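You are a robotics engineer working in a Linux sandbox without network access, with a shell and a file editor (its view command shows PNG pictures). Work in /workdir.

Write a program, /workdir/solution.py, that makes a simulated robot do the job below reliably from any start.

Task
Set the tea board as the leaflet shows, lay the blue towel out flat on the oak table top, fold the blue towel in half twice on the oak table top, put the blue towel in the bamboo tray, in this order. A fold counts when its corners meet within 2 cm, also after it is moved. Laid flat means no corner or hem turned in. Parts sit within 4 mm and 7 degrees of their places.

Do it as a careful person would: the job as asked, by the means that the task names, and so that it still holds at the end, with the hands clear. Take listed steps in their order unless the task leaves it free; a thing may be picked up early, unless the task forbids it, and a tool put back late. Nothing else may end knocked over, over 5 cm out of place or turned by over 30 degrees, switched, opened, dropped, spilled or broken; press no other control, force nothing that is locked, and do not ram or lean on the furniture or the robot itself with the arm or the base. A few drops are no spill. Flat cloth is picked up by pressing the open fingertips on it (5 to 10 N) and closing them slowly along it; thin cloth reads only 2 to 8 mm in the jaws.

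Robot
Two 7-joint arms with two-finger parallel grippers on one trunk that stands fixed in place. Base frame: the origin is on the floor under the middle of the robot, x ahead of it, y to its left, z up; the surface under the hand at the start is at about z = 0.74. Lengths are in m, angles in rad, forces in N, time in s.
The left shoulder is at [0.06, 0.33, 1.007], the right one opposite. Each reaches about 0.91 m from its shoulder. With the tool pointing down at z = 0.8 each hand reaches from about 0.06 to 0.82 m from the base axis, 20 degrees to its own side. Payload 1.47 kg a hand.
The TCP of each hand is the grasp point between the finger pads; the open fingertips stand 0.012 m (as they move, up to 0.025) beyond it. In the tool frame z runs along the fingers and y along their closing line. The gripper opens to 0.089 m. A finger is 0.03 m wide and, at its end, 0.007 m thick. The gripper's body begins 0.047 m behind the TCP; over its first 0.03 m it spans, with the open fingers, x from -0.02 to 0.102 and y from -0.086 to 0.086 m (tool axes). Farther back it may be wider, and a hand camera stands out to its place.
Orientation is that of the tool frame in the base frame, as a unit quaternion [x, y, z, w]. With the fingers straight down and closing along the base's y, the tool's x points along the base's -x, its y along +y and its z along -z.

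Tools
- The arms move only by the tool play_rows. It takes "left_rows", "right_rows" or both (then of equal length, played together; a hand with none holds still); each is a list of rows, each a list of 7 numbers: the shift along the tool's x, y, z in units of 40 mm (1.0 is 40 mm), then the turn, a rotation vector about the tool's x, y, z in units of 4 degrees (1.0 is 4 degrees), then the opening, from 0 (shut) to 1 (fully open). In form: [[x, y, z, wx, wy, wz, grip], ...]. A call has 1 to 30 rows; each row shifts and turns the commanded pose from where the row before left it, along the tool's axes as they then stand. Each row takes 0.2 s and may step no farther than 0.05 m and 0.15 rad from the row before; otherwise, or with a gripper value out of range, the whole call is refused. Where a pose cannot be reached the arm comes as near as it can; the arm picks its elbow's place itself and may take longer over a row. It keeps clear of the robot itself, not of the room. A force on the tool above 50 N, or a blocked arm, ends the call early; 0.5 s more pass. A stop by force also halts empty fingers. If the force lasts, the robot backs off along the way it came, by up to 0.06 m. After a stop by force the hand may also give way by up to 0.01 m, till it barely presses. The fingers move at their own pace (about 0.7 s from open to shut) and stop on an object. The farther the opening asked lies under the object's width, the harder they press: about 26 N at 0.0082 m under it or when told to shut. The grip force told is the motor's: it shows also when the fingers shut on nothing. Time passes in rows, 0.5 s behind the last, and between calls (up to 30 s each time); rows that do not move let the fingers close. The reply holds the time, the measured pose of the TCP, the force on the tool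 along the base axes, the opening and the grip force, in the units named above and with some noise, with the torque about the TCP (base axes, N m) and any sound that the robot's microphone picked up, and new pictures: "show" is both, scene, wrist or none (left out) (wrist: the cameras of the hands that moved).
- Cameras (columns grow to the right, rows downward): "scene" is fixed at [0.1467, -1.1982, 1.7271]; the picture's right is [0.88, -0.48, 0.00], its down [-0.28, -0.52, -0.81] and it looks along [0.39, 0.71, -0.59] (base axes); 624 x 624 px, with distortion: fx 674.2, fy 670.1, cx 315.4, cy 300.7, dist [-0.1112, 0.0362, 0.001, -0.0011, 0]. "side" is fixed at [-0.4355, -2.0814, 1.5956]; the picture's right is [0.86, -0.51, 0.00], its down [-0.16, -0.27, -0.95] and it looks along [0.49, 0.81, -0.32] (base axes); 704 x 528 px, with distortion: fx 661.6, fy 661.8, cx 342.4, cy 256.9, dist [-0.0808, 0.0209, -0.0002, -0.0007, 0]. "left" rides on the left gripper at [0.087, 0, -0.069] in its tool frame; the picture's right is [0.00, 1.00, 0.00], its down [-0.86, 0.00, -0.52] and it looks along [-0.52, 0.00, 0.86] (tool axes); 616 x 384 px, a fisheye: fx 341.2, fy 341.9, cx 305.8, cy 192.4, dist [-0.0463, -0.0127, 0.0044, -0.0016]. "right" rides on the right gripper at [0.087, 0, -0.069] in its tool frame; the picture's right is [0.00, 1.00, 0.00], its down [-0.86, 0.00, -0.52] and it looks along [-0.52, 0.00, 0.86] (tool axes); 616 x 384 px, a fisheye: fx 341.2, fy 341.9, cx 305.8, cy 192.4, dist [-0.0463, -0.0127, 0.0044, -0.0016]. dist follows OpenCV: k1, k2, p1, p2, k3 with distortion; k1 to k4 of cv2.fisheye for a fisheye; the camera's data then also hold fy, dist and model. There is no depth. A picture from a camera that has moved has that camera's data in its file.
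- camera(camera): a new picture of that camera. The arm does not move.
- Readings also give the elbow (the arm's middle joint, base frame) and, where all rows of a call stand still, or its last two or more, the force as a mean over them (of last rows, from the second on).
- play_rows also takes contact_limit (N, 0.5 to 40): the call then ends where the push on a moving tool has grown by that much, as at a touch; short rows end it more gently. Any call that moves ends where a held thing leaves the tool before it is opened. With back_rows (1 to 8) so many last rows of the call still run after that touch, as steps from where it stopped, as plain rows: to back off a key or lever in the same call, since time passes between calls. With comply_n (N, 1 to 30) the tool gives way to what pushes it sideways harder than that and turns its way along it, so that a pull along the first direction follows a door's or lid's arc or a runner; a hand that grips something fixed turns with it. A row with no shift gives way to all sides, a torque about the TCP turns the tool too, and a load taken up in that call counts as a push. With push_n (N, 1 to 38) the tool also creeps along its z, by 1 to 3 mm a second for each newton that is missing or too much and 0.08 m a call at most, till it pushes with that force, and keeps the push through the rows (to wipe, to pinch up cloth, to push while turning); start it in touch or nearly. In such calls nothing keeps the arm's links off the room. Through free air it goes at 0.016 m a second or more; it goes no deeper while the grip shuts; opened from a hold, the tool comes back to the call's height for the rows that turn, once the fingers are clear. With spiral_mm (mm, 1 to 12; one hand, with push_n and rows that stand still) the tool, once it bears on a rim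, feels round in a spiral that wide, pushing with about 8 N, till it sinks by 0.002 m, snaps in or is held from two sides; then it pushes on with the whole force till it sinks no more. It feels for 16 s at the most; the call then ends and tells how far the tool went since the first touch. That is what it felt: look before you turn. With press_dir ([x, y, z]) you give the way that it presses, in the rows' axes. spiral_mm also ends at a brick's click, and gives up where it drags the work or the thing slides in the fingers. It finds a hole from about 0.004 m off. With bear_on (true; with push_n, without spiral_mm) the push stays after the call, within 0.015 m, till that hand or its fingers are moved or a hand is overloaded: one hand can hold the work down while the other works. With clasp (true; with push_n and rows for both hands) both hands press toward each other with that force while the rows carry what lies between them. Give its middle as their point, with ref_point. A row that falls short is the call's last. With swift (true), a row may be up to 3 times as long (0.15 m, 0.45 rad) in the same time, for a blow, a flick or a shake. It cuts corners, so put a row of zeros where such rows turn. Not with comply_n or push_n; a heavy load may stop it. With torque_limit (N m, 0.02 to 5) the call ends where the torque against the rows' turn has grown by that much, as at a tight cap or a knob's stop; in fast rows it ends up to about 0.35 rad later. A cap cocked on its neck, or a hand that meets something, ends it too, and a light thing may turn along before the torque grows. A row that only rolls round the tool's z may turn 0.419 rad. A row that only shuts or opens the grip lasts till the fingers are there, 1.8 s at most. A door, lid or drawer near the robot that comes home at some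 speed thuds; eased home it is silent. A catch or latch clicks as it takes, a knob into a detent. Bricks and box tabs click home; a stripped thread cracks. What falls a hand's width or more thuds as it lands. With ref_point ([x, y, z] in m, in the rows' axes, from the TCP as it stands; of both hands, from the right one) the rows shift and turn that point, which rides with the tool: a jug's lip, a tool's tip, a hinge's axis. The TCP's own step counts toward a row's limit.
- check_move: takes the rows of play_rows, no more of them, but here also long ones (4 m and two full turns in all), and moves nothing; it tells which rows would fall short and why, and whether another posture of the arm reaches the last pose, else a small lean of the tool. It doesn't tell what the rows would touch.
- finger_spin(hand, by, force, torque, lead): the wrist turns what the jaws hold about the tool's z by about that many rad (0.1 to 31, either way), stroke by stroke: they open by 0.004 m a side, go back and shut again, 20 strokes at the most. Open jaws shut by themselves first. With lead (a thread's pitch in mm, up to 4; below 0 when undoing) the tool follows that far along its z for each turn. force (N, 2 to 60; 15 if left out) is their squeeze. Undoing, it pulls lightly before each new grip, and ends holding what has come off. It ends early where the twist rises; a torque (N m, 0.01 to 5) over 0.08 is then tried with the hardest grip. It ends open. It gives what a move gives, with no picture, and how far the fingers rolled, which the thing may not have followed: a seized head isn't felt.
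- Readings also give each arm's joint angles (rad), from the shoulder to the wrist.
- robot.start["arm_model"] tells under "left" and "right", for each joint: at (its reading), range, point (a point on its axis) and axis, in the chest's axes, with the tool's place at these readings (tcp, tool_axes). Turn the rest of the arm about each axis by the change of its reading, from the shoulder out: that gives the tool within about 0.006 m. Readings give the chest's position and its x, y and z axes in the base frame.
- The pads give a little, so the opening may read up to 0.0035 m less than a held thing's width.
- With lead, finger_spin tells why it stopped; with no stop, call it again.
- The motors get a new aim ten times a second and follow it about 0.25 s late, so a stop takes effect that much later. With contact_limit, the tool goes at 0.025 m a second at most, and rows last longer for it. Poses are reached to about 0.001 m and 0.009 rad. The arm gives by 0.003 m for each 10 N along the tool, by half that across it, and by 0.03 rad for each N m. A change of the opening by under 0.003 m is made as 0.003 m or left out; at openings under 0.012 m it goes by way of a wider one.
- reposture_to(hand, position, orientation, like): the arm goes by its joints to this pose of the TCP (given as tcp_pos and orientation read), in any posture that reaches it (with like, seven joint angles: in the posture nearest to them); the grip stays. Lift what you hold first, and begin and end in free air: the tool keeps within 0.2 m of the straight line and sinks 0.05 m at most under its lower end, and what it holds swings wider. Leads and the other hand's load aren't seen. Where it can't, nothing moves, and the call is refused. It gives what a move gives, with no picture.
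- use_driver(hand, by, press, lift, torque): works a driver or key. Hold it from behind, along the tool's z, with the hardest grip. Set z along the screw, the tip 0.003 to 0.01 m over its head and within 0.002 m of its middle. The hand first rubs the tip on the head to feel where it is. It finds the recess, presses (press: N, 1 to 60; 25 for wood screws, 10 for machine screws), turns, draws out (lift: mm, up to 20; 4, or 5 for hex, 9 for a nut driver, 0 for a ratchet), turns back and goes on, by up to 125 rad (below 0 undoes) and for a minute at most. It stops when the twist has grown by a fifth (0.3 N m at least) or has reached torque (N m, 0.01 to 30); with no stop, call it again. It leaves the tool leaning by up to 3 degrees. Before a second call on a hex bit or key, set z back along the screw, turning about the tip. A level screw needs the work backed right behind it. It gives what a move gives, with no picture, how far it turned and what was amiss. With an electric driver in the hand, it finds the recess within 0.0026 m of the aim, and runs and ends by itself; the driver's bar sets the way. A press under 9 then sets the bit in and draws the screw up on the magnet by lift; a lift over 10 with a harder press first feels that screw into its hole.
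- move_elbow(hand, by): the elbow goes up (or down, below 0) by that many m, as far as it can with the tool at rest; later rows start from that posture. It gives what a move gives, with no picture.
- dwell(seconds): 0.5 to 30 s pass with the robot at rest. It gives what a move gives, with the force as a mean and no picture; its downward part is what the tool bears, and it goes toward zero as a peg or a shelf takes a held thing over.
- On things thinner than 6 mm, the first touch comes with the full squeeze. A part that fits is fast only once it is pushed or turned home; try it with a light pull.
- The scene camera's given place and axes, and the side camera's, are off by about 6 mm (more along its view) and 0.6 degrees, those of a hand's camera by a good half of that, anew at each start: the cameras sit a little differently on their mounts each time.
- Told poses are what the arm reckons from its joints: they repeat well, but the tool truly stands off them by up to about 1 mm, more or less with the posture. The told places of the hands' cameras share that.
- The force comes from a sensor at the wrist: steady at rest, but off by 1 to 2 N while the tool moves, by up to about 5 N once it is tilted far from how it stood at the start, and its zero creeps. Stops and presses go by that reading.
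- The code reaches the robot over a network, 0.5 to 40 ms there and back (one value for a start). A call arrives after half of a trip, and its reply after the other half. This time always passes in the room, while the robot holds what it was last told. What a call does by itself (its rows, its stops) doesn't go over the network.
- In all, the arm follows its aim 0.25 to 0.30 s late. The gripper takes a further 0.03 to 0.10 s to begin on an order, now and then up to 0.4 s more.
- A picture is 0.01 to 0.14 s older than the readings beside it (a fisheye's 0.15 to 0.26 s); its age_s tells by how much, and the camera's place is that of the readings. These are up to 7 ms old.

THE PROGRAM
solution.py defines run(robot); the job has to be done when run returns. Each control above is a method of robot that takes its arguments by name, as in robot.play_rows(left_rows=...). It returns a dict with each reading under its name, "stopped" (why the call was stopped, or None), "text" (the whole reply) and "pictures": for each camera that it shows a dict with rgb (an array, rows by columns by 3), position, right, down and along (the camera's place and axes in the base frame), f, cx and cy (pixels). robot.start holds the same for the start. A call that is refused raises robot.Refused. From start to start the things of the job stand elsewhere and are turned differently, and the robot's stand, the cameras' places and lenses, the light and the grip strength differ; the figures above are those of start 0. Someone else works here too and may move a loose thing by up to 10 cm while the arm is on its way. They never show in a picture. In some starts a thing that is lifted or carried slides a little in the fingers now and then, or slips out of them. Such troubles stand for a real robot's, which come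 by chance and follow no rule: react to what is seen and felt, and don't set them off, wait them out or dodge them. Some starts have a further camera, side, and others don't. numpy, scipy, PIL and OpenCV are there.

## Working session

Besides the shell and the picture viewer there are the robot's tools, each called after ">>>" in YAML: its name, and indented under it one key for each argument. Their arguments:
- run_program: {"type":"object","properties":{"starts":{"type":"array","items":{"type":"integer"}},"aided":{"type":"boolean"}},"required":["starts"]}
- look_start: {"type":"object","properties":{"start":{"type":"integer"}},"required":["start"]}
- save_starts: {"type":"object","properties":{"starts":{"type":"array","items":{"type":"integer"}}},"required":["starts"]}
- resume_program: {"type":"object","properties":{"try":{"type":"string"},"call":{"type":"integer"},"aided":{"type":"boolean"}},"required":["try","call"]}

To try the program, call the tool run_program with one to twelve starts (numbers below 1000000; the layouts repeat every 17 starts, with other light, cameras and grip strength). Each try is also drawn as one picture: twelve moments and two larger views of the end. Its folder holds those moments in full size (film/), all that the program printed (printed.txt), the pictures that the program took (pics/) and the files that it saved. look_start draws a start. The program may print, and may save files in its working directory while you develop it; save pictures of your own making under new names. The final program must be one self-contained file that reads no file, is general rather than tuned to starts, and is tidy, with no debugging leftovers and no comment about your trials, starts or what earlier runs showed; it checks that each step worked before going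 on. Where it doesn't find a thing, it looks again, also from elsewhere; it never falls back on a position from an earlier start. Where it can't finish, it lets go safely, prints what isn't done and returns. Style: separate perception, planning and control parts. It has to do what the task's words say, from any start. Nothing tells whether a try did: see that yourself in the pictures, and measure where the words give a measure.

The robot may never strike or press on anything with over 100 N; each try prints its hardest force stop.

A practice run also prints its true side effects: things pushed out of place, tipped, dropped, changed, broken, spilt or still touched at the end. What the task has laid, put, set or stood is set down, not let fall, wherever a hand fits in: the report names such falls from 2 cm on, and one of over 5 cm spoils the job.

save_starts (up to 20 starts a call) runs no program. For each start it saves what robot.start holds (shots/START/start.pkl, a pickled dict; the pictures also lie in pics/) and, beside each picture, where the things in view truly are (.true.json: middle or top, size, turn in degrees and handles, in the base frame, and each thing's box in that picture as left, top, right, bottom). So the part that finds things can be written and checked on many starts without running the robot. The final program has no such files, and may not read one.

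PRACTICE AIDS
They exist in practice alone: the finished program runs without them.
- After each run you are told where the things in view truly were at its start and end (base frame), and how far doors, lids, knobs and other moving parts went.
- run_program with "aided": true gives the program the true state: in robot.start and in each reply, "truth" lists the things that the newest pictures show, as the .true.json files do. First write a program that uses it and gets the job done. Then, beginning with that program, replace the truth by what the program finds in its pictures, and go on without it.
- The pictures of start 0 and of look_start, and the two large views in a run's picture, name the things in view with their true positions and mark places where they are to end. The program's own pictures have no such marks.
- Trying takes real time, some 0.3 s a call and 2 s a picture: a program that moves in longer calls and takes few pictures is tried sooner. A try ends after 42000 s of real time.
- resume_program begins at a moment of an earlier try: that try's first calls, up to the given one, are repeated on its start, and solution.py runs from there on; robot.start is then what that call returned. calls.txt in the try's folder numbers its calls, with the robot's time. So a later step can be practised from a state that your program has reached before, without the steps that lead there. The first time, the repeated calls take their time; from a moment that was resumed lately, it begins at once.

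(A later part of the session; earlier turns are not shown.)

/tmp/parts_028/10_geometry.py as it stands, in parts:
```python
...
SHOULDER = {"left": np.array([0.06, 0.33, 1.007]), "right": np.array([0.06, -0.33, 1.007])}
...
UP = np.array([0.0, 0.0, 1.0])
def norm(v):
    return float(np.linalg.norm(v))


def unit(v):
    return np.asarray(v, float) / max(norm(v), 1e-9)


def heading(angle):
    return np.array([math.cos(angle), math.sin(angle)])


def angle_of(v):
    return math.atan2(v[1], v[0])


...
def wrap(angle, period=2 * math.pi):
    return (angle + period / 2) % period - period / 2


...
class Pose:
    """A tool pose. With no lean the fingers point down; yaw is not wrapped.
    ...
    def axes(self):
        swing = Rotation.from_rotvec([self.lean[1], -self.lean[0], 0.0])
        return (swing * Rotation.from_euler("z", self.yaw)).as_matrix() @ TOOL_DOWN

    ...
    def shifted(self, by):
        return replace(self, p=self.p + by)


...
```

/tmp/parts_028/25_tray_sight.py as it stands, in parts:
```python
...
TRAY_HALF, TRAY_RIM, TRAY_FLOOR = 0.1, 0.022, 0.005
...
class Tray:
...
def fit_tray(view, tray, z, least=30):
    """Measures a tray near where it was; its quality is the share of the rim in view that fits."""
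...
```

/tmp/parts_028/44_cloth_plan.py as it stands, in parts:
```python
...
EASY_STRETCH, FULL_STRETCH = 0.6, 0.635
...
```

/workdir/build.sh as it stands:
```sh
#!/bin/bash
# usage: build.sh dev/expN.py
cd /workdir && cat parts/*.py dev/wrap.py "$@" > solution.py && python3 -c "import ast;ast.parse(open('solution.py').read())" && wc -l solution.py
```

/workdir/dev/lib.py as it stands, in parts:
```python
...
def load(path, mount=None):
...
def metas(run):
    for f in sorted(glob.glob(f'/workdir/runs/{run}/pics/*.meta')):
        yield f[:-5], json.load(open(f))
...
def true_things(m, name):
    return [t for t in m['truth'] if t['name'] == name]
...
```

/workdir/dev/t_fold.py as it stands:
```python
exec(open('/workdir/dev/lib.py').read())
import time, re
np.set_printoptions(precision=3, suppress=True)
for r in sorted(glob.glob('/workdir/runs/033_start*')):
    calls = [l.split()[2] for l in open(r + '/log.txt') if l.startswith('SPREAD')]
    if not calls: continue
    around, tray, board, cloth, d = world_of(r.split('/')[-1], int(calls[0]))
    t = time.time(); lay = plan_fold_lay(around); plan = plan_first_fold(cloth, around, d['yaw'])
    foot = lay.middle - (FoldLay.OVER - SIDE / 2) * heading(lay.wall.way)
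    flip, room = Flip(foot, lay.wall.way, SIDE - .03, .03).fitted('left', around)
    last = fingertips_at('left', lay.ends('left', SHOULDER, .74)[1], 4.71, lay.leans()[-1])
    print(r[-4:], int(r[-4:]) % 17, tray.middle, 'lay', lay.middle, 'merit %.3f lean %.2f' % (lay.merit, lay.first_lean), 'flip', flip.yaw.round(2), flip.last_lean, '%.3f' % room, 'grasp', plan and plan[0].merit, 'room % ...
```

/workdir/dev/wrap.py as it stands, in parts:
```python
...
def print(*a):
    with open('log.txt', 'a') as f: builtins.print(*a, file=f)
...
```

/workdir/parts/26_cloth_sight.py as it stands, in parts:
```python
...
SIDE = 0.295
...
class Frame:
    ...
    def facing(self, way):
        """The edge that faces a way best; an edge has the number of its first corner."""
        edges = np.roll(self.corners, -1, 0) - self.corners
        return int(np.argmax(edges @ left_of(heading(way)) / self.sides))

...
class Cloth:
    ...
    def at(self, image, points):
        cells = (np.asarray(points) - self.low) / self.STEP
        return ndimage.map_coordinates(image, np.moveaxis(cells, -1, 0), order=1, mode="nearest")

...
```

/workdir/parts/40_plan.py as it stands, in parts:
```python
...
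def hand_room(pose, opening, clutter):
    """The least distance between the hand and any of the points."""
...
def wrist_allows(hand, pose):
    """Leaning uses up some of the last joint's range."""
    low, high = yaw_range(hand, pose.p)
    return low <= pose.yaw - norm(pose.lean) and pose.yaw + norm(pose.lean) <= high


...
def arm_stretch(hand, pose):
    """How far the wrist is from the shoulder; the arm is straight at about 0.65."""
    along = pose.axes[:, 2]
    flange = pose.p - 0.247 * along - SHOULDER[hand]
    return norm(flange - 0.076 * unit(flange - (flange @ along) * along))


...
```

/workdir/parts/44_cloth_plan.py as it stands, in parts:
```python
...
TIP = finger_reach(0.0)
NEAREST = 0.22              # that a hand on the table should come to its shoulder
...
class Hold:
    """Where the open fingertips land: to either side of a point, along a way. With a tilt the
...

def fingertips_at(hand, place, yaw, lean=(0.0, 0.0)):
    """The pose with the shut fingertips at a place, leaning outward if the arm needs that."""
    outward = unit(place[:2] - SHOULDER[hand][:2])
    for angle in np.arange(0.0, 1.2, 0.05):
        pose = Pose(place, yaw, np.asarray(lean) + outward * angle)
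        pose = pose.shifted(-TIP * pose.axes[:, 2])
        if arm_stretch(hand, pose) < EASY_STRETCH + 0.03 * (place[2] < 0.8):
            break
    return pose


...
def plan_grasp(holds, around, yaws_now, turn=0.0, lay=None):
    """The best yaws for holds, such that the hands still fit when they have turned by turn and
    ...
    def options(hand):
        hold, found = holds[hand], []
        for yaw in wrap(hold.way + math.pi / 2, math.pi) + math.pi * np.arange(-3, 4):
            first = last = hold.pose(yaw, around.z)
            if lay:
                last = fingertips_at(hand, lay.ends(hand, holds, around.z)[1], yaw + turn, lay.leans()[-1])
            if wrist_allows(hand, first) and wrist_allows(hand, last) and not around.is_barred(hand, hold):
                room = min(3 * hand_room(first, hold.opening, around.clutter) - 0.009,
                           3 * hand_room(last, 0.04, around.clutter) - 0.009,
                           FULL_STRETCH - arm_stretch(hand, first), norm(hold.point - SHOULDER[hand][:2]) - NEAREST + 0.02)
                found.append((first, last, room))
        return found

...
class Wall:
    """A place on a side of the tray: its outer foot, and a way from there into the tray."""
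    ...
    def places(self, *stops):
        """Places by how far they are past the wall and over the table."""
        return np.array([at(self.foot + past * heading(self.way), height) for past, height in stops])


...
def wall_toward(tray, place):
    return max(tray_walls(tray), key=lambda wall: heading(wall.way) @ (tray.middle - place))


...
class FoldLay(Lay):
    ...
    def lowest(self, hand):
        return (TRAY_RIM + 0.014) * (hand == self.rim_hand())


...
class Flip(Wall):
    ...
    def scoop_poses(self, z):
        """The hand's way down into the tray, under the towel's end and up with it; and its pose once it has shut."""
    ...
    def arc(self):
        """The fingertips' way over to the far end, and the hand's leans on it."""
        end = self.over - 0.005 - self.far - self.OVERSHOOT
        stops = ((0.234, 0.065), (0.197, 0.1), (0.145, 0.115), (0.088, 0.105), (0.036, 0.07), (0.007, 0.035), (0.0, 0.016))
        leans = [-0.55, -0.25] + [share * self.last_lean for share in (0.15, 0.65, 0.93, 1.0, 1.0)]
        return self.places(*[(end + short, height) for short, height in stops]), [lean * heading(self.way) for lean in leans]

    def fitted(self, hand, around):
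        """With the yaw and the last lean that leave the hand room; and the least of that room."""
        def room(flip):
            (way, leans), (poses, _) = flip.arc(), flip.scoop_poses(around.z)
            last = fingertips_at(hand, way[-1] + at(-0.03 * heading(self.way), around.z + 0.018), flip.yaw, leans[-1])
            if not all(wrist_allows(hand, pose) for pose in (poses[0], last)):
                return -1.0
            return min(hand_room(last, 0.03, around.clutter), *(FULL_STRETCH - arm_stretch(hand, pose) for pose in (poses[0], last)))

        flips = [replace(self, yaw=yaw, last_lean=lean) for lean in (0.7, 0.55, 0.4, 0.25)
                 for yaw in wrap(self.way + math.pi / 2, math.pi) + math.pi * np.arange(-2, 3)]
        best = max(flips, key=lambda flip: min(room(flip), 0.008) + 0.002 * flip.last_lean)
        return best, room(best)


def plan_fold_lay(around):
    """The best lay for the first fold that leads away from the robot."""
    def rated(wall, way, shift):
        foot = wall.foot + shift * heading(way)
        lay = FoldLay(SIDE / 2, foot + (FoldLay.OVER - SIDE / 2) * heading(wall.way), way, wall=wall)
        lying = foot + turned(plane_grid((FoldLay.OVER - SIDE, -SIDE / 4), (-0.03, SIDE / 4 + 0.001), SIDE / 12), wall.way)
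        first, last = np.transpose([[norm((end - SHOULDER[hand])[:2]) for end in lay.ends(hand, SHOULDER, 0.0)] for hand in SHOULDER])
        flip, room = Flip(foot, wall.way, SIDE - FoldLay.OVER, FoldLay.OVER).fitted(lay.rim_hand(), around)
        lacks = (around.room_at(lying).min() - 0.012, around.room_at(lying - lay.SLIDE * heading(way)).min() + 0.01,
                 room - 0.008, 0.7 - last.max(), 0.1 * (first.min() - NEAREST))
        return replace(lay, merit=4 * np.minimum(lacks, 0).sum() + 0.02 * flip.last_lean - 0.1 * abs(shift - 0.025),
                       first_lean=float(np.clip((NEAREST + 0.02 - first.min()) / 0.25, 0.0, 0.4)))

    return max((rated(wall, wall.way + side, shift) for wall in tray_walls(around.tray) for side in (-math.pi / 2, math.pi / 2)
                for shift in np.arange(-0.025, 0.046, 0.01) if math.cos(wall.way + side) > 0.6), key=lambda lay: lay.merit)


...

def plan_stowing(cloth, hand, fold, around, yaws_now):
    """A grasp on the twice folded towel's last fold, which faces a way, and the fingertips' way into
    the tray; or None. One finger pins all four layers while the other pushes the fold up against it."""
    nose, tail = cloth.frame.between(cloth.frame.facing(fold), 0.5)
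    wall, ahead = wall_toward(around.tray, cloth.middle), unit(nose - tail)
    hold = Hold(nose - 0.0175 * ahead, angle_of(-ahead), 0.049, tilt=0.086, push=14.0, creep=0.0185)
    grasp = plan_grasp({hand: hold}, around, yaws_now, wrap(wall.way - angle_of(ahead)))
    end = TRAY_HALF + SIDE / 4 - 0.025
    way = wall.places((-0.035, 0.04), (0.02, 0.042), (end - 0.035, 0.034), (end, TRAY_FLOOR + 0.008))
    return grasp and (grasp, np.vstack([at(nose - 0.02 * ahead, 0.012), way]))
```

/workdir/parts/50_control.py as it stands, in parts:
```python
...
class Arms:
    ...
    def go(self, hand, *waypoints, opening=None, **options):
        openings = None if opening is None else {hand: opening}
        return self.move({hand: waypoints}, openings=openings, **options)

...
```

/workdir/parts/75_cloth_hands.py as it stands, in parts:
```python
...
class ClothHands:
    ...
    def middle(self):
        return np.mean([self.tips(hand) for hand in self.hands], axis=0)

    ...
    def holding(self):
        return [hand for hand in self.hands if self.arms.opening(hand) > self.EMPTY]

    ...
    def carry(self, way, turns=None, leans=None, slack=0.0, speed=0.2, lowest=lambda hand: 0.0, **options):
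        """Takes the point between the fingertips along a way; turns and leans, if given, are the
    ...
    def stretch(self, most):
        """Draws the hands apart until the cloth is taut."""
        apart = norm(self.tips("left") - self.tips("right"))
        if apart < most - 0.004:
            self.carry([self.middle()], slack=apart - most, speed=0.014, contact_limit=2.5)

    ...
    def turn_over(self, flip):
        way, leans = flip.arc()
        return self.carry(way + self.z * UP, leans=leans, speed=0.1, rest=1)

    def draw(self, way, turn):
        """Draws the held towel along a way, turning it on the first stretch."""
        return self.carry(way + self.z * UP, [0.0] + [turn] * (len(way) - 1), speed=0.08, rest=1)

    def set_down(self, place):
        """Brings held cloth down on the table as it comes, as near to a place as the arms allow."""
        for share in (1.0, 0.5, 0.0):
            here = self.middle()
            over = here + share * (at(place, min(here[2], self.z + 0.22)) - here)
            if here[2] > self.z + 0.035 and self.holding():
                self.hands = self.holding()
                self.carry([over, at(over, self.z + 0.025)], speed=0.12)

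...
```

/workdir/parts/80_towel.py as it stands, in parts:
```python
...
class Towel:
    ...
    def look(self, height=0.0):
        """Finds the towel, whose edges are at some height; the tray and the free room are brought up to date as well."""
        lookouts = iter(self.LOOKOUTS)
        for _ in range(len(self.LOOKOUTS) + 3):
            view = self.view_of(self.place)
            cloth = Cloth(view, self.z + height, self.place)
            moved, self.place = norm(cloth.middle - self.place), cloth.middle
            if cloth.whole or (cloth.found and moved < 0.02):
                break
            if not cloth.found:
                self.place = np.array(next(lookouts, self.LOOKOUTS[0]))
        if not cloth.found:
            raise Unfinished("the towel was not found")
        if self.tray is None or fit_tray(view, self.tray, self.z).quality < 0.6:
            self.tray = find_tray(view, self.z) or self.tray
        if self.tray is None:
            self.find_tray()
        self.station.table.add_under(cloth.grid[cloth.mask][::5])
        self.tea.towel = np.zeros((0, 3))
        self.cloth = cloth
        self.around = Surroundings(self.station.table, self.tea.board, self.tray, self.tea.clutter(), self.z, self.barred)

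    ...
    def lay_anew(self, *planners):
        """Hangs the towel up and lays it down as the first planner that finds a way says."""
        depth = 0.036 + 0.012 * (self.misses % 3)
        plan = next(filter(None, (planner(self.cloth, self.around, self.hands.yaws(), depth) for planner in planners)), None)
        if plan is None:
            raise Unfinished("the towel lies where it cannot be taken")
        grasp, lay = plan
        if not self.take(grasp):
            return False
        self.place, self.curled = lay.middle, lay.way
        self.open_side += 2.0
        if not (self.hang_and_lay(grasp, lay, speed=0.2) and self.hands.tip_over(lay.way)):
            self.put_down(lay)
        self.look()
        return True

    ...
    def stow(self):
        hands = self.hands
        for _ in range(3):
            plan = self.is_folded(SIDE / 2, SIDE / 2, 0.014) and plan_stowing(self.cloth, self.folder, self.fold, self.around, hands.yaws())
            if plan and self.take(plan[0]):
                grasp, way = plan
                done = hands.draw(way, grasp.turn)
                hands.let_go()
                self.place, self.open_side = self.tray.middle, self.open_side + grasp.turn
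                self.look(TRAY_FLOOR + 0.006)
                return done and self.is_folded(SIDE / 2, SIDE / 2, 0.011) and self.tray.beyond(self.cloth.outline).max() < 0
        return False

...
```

```bash
cd /workdir && python3 - <<'E'
def sub(path, old, new):
    s = open(path).read(); assert s.count(old) == 1, (path, old[:60], s.count(old)); open(path, 'w').write(s.replace(old, new))
def between(path, first, last, new):
    s = open(path).read(); i = s.index(first); j = s.index(last, i) if last else len(s); open(path, 'w').write(s[:i] + new + s[j:])
P = 'parts/44_cloth_plan.py'
sub(P, "(TRAY_RIM + 0.014) * (hand", "(TRAY_RIM + 0.017) * (hand")
sub(P, "3 * hand_room(last, 0.04, around.clutter) - 0.009", "3 * hand_room(last, 0.03, around.clutter) - 0.009")
between(P, "    def fitted(self, hand, around):", "def plan_fold_lay", '''    def fitted(self, hand, around):
        """With the yaw and the greatest last lean that leave the hand room and the arm reach; and the least of those."""
        def room(flip):
            (way, leans), first = flip.arc(), flip.scoop_poses(around.z)[0][0]
            poses = [first] + [tips_pose(place + around.z * UP, flip.yaw, lean) for place, lean in zip(way, leans)]
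            away = poses[-1].shifted(at(-0.03 * heading(self.way), 0.018))
            if not all(wrist_allows(hand, pose) for pose in poses):
                return -1.0
            return min(hand_room(away, 0.03, around.clutter), *(FULL_STRETCH - arm_stretch(hand, pose) for pose in poses))

        flips = [replace(self, yaw=yaw, last_lean=lean) for lean in (0.7, 0.6, 0.5, 0.4, 0.25)
                 for yaw in wrap(self.way + math.pi / 2, math.pi) + math.pi * np.arange(-2, 3)]
        best = max(flips, key=lambda flip: min(room(flip), 0.008) + 0.002 * flip.last_lean)
        return best, room(best)


''')
sub(P, '''def fingertips_at(hand, place, yaw, lean=(0.0, 0.0)):
    """The pose with the shut fingertips at a place, leaning outward if the arm needs that."""
    outward = unit(place[:2] - SHOULDER[hand][:2])
    for angle in np.arange(0.0, 1.2, 0.05):
        pose = Pose(place, yaw, np.asarray(lean) + outward * angle)
        pose = pose.shifted(-TIP * pose.axes[:, 2])
''', '''def tips_pose(place, yaw, lean):
    """The pose with the shut fingertips at a place."""
    pose = Pose(place, yaw, np.asarray(lean))
    return pose.shifted(-TIP * pose.axes[:, 2])


def fingertips_at(hand, place, yaw, lean=(0.0, 0.0)):
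    """The same, leaning outward if the arm needs that."""
    outward = unit(place[:2] - SHOULDER[hand][:2])
    for angle in np.arange(0.0, 1.2, 0.05):
        pose = tips_pose(place, yaw, lean + outward * angle)
''')
sub(P, "0.1 * (first.min() - NEAREST))", "0.2 * (first.min() - 0.18))")
sub(P, "+ 0.02 * flip.last_lean - 0.1 * abs(shift - 0.025),", "+ 0.04 * flip.last_lean - 0.2 * abs(shift - 0.025),")
sub(P, "np.arange(-0.025, 0.046, 0.01)", "np.arange(-0.005, 0.046, 0.01)")
H = 'parts/75_cloth_hands.py'
sub(H, '''        way, leans = flip.arc()
        return self.carry(way + self.z * UP, leans=leans, speed=0.1, rest=1)''', '''        poses = [tips_pose(place + self.z * UP, flip.yaw, lean) for place, lean in zip(*flip.arc())]
        return self.arms.go(self.hands[0], *poses, speed=0.1, rest=1) and self.holding() == self.hands''')
E
python3 dev/t_fold.py; cat > dev/t_tray.py <<'E'
exec(open('/workdir/dev/lib.py').read())
for r in sorted(glob.glob('/workdir/runs/033_start*'))[:12]:
    run = r.split('/')[-1]; tray = None; out = []
    for f, m in metas(run):
        if m['who'][-3:] == ['look', 'view_of', 'view'] and os.path.exists(f'{r}/state/{m["call"]}.pkl'):
            v = load(f); d = pickle.load(open(f'{r}/state/{m["call"]}.pkl', 'rb')); old = Tray(*d['tray']); tray = tray or old
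            t = true_things(m, 'bamboo tray')
            fit = fit_tray(v, tray, .74); tray = fit if fit.quality > .6 else tray
            if t: out.append('%.0f/%.0f' % (1000 * norm(old.middle - t[0]['centre'][:2]), 1000 * norm(tray.middle - t[0]['centre'][:2])))
    print(run, ' '.join(out))
E
sed -i '1a import os' dev/t_tray.py; python3 dev/t_tray.py
```

```text
1530 0 [0.48  0.262] lay [0.486 0.042] merit 0.016 lean 0.00 flip 3.15 0.5 0.009 grasp 0.004388538963613696 room 0.0030 0.5s
1532 2 [0.33  0.311] lay [0.355 0.091] merit 0.028 lean 0.20 flip 3.14 0.7 0.040 grasp 0.005105826745145809 room 0.0030 0.8s
1535 5 [0.33 0.41] lay [0.377 0.19 ] merit 0.015 lean 0.28 flip 3.15 0.7 0.043 grasp 0.012637480540961298 room 0.0083 0.5s
1548 1 [0.43  0.312] lay [0.454 0.092] merit 0.028 lean 0.00 flip 3.14 0.7 0.017 grasp 0.003019123638689081 room 0.0030 0.5s
1555 8 [0.379 0.26 ] lay [0.405 0.04 ] merit 0.028 lean 0.00 flip 3.14 0.7 0.009 grasp 0.004939176518004888 room 0.0030 0.5s
1571 7 [0.38  0.361] lay [0.404 0.141] merit 0.028 lean 0.13 flip 3.14 0.7 0.019 grasp 0.004475309712846997 room 0.0030 0.5s
1574 10 [0.378 0.361] lay [0.404 0.141] merit 0.028 lean 0.13 flip 3.15 0.7 0.079 grasp 0.005175660520781899 room 0.0030 0.6s
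1587 6 [0.378 0.362] lay [0.403 0.142] merit 0.028 lean 0.13 flip 3.15 0.7 0.042 grasp 0.005072733494582836 room 0.0030 0.5s
1592 11 [0.329 0.311] lay [0.355 0.091] merit 0.028 lean 0.20 flip 3.14 0.7 0.029 grasp 0.0050996214107947935 room 0.0030 0.8s
1594 13 [0.482 0.312] lay [0.507 0.092] merit 0.024 lean 0.00 flip 3.14 0.6 0.016 grasp 0.003499591095182353 room 0.0030 0.8s
033_start1530 2/2 2/3 2/3 2/3 2/3 2/3 2/2
033_start1532 1/1 1/1 1/4 1/4 1/4 1/5 1/5 1/6 1/6 1/6 1/5 1/5 1/6 1/5 1/3
033_start1535 1/1 1/1 1/2 1/2 1/2 1/2 1/1 1/1 1/1
033_start1548 2/2 2/3 2/2 2/3 2/3 2/4 2/3 2/3 1/1
033_start1551 2/2 2/1 2/3 2/2 2/1 2/2 2/2 2/3 2/2 2/3 2/2 2/3 2/2 2/2 2/3 2/4
033_start1555 1/1 1/1 1/1 1/1 1/2 1/1 1/1 1/1 1/3
033_start1567 6/5 6/4 6/5 6/5 6/5
033_start1571 1/1 1/0 1/1 1/1 1/2 1/2 1/1 1/1 1/1
033_start1574 3/3 3/3 3/3 3/2 3/3 3/2 3/3 3/3
033_start1587 3/3 3/1 3/2 3/1 3/2 3/2 3/3 3/2 3/2 3/0
033_start1592 1/1 1/0 1/1 1/1 1/0 1/1 1/2 1/1 1/1 1/1 1/2 1/2 1/0 1/2 1/1 1/1 1/1 1/1
033_start1594 3/3 3/3 3/3 3/3 3/4 3/4 3/3 3/3 3/4
```

```bash
cd /workdir && python3 - <<'E'
def sub(path, old, new):
    s = open(path).read(); assert s.count(old) == 1, (path, old[:60], s.count(old)); open(path, 'w').write(s.replace(old, new))
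sub('parts/80_towel.py', '''        if self.tray is None or fit_tray(view, self.tray, self.z).quality < 0.6:
            self.tray''', '''        fit = self.tray and fit_tray(view, self.tray, self.z)
        if not fit or fit.quality < 0.6 or norm(fit.middle - self.tray.middle) > 0.008:
            self.tray''')
E
./build.sh dev/exp27.py && STAGE=3 python3 dev/mock.py 10 2>&1 | tail -50 | cut -c1-220; for s in 0 3 5; do STAGE=3 python3 dev/mock.py $s x 2>&1 | tail -12 | cut -c1-160; done; python3 -c "print([17*(95+i)+l for i,l in enumerate((0,1,2,3,5,7,8,10,11,13,14,15))])"
```

```text
2528 solution.py
RESULT pot 268.0 z0.740 t0 yaw173 | ser 233.1 z0.740 t0 | lid 359.8 z0.740 t0 | cup 300.1 z0.740 t0 | cup 258.1 z0.740 t0 | cup 270.0 z0.740 t0 | cup 173.9 z0.740 t0 real
LOOK call 2 t 5 real 0 area 0.99 whole 1 open 1 flat 1 sides [293 293 291 292] gaps [1 2 1 1] rag 2 |
SPREAD call 2
   SNAP 0oblique pics/002_right.png
    moved right 1.0 8
    still_there True
    pressed {'right': 0.002, 'left': 0.002}
    pinch True {'right': 0.002, 'left': 0.002} call 10
   SNAP 1pinch pics/004_right.png 0.002
   SNAP 1pinch pics/005_left.png 0.002
  TAKE True turn 0.00 merit 0.003 {'right': ([0.395, -0.022], 0, -1.57), 'left': ([0.395, 0.221], 0, 4.71)}
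    hang True lay [0.405 0.14 ] way 0 merit 0.028 lean 0.12
   SNAP 1hang pics/006_right.png 0.002
   SNAP 1hang pics/007_left.png 0.002
    lay_down True
   SNAP 1lay_down pics/008_right.png 0.002
   SNAP 1lay_down pics/009_left.png 0.002
LOOK call 23 t 36 real 2 area 0.50 whole 1 open 0 flat 0 sides [291 146 291 146] gaps [2 2 1 1] rag 1 |
FOLD1 True 0.0 call 23 misfit 4.1
    come_to_scoop True Flip(foot=array([0.4019, 0.2575]), way=1.579738763179907, far=0.26311762783068465, over=np.float64(0.016501296564495834), yaw=np.float64(3.15053508
    scoop True {'left': 0.002} call 29
   SNAP 2scoop pics/012_left.png 0.002
    turn_over True
   SNAP 2turn_over pics/013_left.png 0.002
LOOK call 36 t 60 real 2 area 0.24 whole 1 open 0 flat 0 sides [144 144 144 146] gaps [1 1 1 1] rag 2 |
FOLD2 True 0.0 call 36 misfit 3.5
   SNAP 2corner pics/015_left.png 0.089
   SNAP 2cornertop pics/016_left.png 0.089
   SNAP 2near pics/017_right.png
    moved left 2.0 18
    still_there True
    pressed {'left': 0.002}
    pinch True {'left': 0.002} call 49
   SNAP 3pinch pics/019_left.png 0.002
  TAKE True turn 0.00 merit 0.030 {'left': ([0.404, 0.12], -90, -0.0)}
    draw True
   SNAP 3draw pics/020_left.png 0.002
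LOOK call 56 t 99 real 3 area 0.24 whole 1 open 0 flat 0 sides [143 144 143 142] gaps [1 1 1 3] rag 2 |
STOWED True 0.0 call 56 misfit 5.2
   SNAP 3corner pics/022_right.png 0.089
   SNAP 3cornertop pics/023_left.png 0.089
   SNAP 3near pics/024_right.png
DONE real 3.7029783725738525
real 3.703038215637207

    hang True lay [0.505 0.04 ] way 0 merit 0.016 lean 0.00
FOLD1 True 0.0 call 25 misfit 4.0
FOLD2 True 0.0 call 38 misfit 3.5
STOWED True 0.0 call 58 misfit 5.3

    hang True lay [0.375 0.24 ] way 0 merit 0.007 lean 0.29
FOLD1 True 0.0 call 23 misfit 4.1
FOLD2 True 0.0 call 36 misfit 3.5
STOWED True 0.0 call 57 misfit 5.0

    hang True lay [0.375 0.19 ] way 0 merit 0.014 lean 0.29
FOLD1 True 0.0 call 23 misfit 4.0
FOLD2 True 0.0 call 36 misfit 3.5
STOWED True 0.0 call 56 misfit 5.3

[1615, 1633, 1651, 1669, 1688, 1707, 1725, 1744, 1762, 1781, 1799, 1817]
```

```bash
cd /workdir && python3 - <<'E'
def sub(path, old, new):
    s = open(path).read(); assert s.count(old) == 1, (path, old[:60], s.count(old)); open(path, 'w').write(s.replace(old, new))
def between(path, first, last, new):
    s = open(path).read(); i = s.index(first); j = s.index(last, i) if last else len(s); open(path, 'w').write(s[:i] + new + s[j:])
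P = 'parts/44_cloth_plan.py'
between(P, "def plan_stowing(", None, '''class TrayLay(Lay):
    """The lay that draws the folded towel over a wall, into the middle of the tray."""
    ONWARD = 0.0

    def track(self):
        last = self.length / 2 - self.HELD
        stops = ((-TRAY_HALF - 0.038, 0.04), (-TRAY_HALF + 0.018, 0.042), (last - 0.035, 0.034), (last, TRAY_FLOOR + 0.008))
        return Wall(self.middle, self.way).places(*stops)


def plan_stowing(cloth, hand, fold, around, yaws_now):
    """A grasp on the towel's second fold, which faces a way, and a lay; or None.
    One finger pins all four layers while the other pushes the fold up against it."""
    nose, tail = cloth.frame.between(cloth.frame.facing(fold), 0.5)
    hold = Hold(nose + 0.0175 * unit(tail - nose), angle_of(tail - nose), 0.049, tilt=0.086, push=14.0, creep=0.0185)
    lay = TrayLay(SIDE / 2, around.tray.middle, wall_toward(around.tray, cloth.middle).way)
    grasp = plan_grasp({hand: hold}, around, yaws_now, wrap(lay.way - angle_of(nose - tail)), lay)
    return grasp and (grasp, lay)
''')
H = 'parts/75_cloth_hands.py'
between(H, "    def draw(", "    def set_down(", '''    def draw(self, lay, turn):
        """Draws the held towel along a lay without lifting all of it, and turns it on the first stretch."""
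        first, way = at(self.middle()[:2] + 0.016 * heading(lay.way - turn), 0.012), lay.track()
        return self.carry(np.vstack([first, way]) + self.z * UP, [0.0] + [turn] * len(way), speed=0.08, rest=1)

''')
T = 'parts/80_towel.py'
sub(T, '''                grasp, way = plan
                done = hands.draw(way, grasp.turn)
''', '''                grasp, lay = plan
                done = hands.draw(lay, grasp.turn)
''')
E
./build.sh dev/exp27.py && for s in 0 3 5 10; do STAGE=3 python3 dev/mock.py $s 2>&1 | grep "TAKE\|STOWED\|Error\|STRETCH" | cut -c1-160; done
```

```text
2537 solution.py
  TAKE True turn -0.00 merit 0.004 {'right': ([0.495, -0.121], 0, -4.71), 'left': ([0.495, 0.122], 0, 1.57)}
  TAKE True turn -0.00 merit 0.029 {'left': ([0.504, 0.02], -90, 3.14)}
STOWED True 0.0 call 58 misfit 5.3
  TAKE True turn 0.00 merit 0.011 {'right': ([0.345, 0.078], 0, -1.57), 'left': ([0.345, 0.321], 0, 4.71)}
  TAKE True turn 0.00 merit 0.030 {'left': ([0.374, 0.22], -90, 3.14)}
STOWED True 0.0 call 57 misfit 5.0
  TAKE True turn 0.00 merit 0.011 {'right': ([0.345, 0.029], 0, -1.57), 'left': ([0.345, 0.272], 0, 4.71)}
  TAKE True turn 0.00 merit 0.029 {'left': ([0.374, 0.17], -90, 3.14)}
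STOWED True 0.0 call 56 misfit 5.3
  TAKE True turn 0.00 merit 0.003 {'right': ([0.395, -0.022], 0, -1.57), 'left': ([0.395, 0.221], 0, 4.71)}
  TAKE True turn 0.00 merit 0.029 {'left': ([0.404, 0.12], -90, 3.14)}
STOWED True 0.0 call 56 misfit 5.2
```

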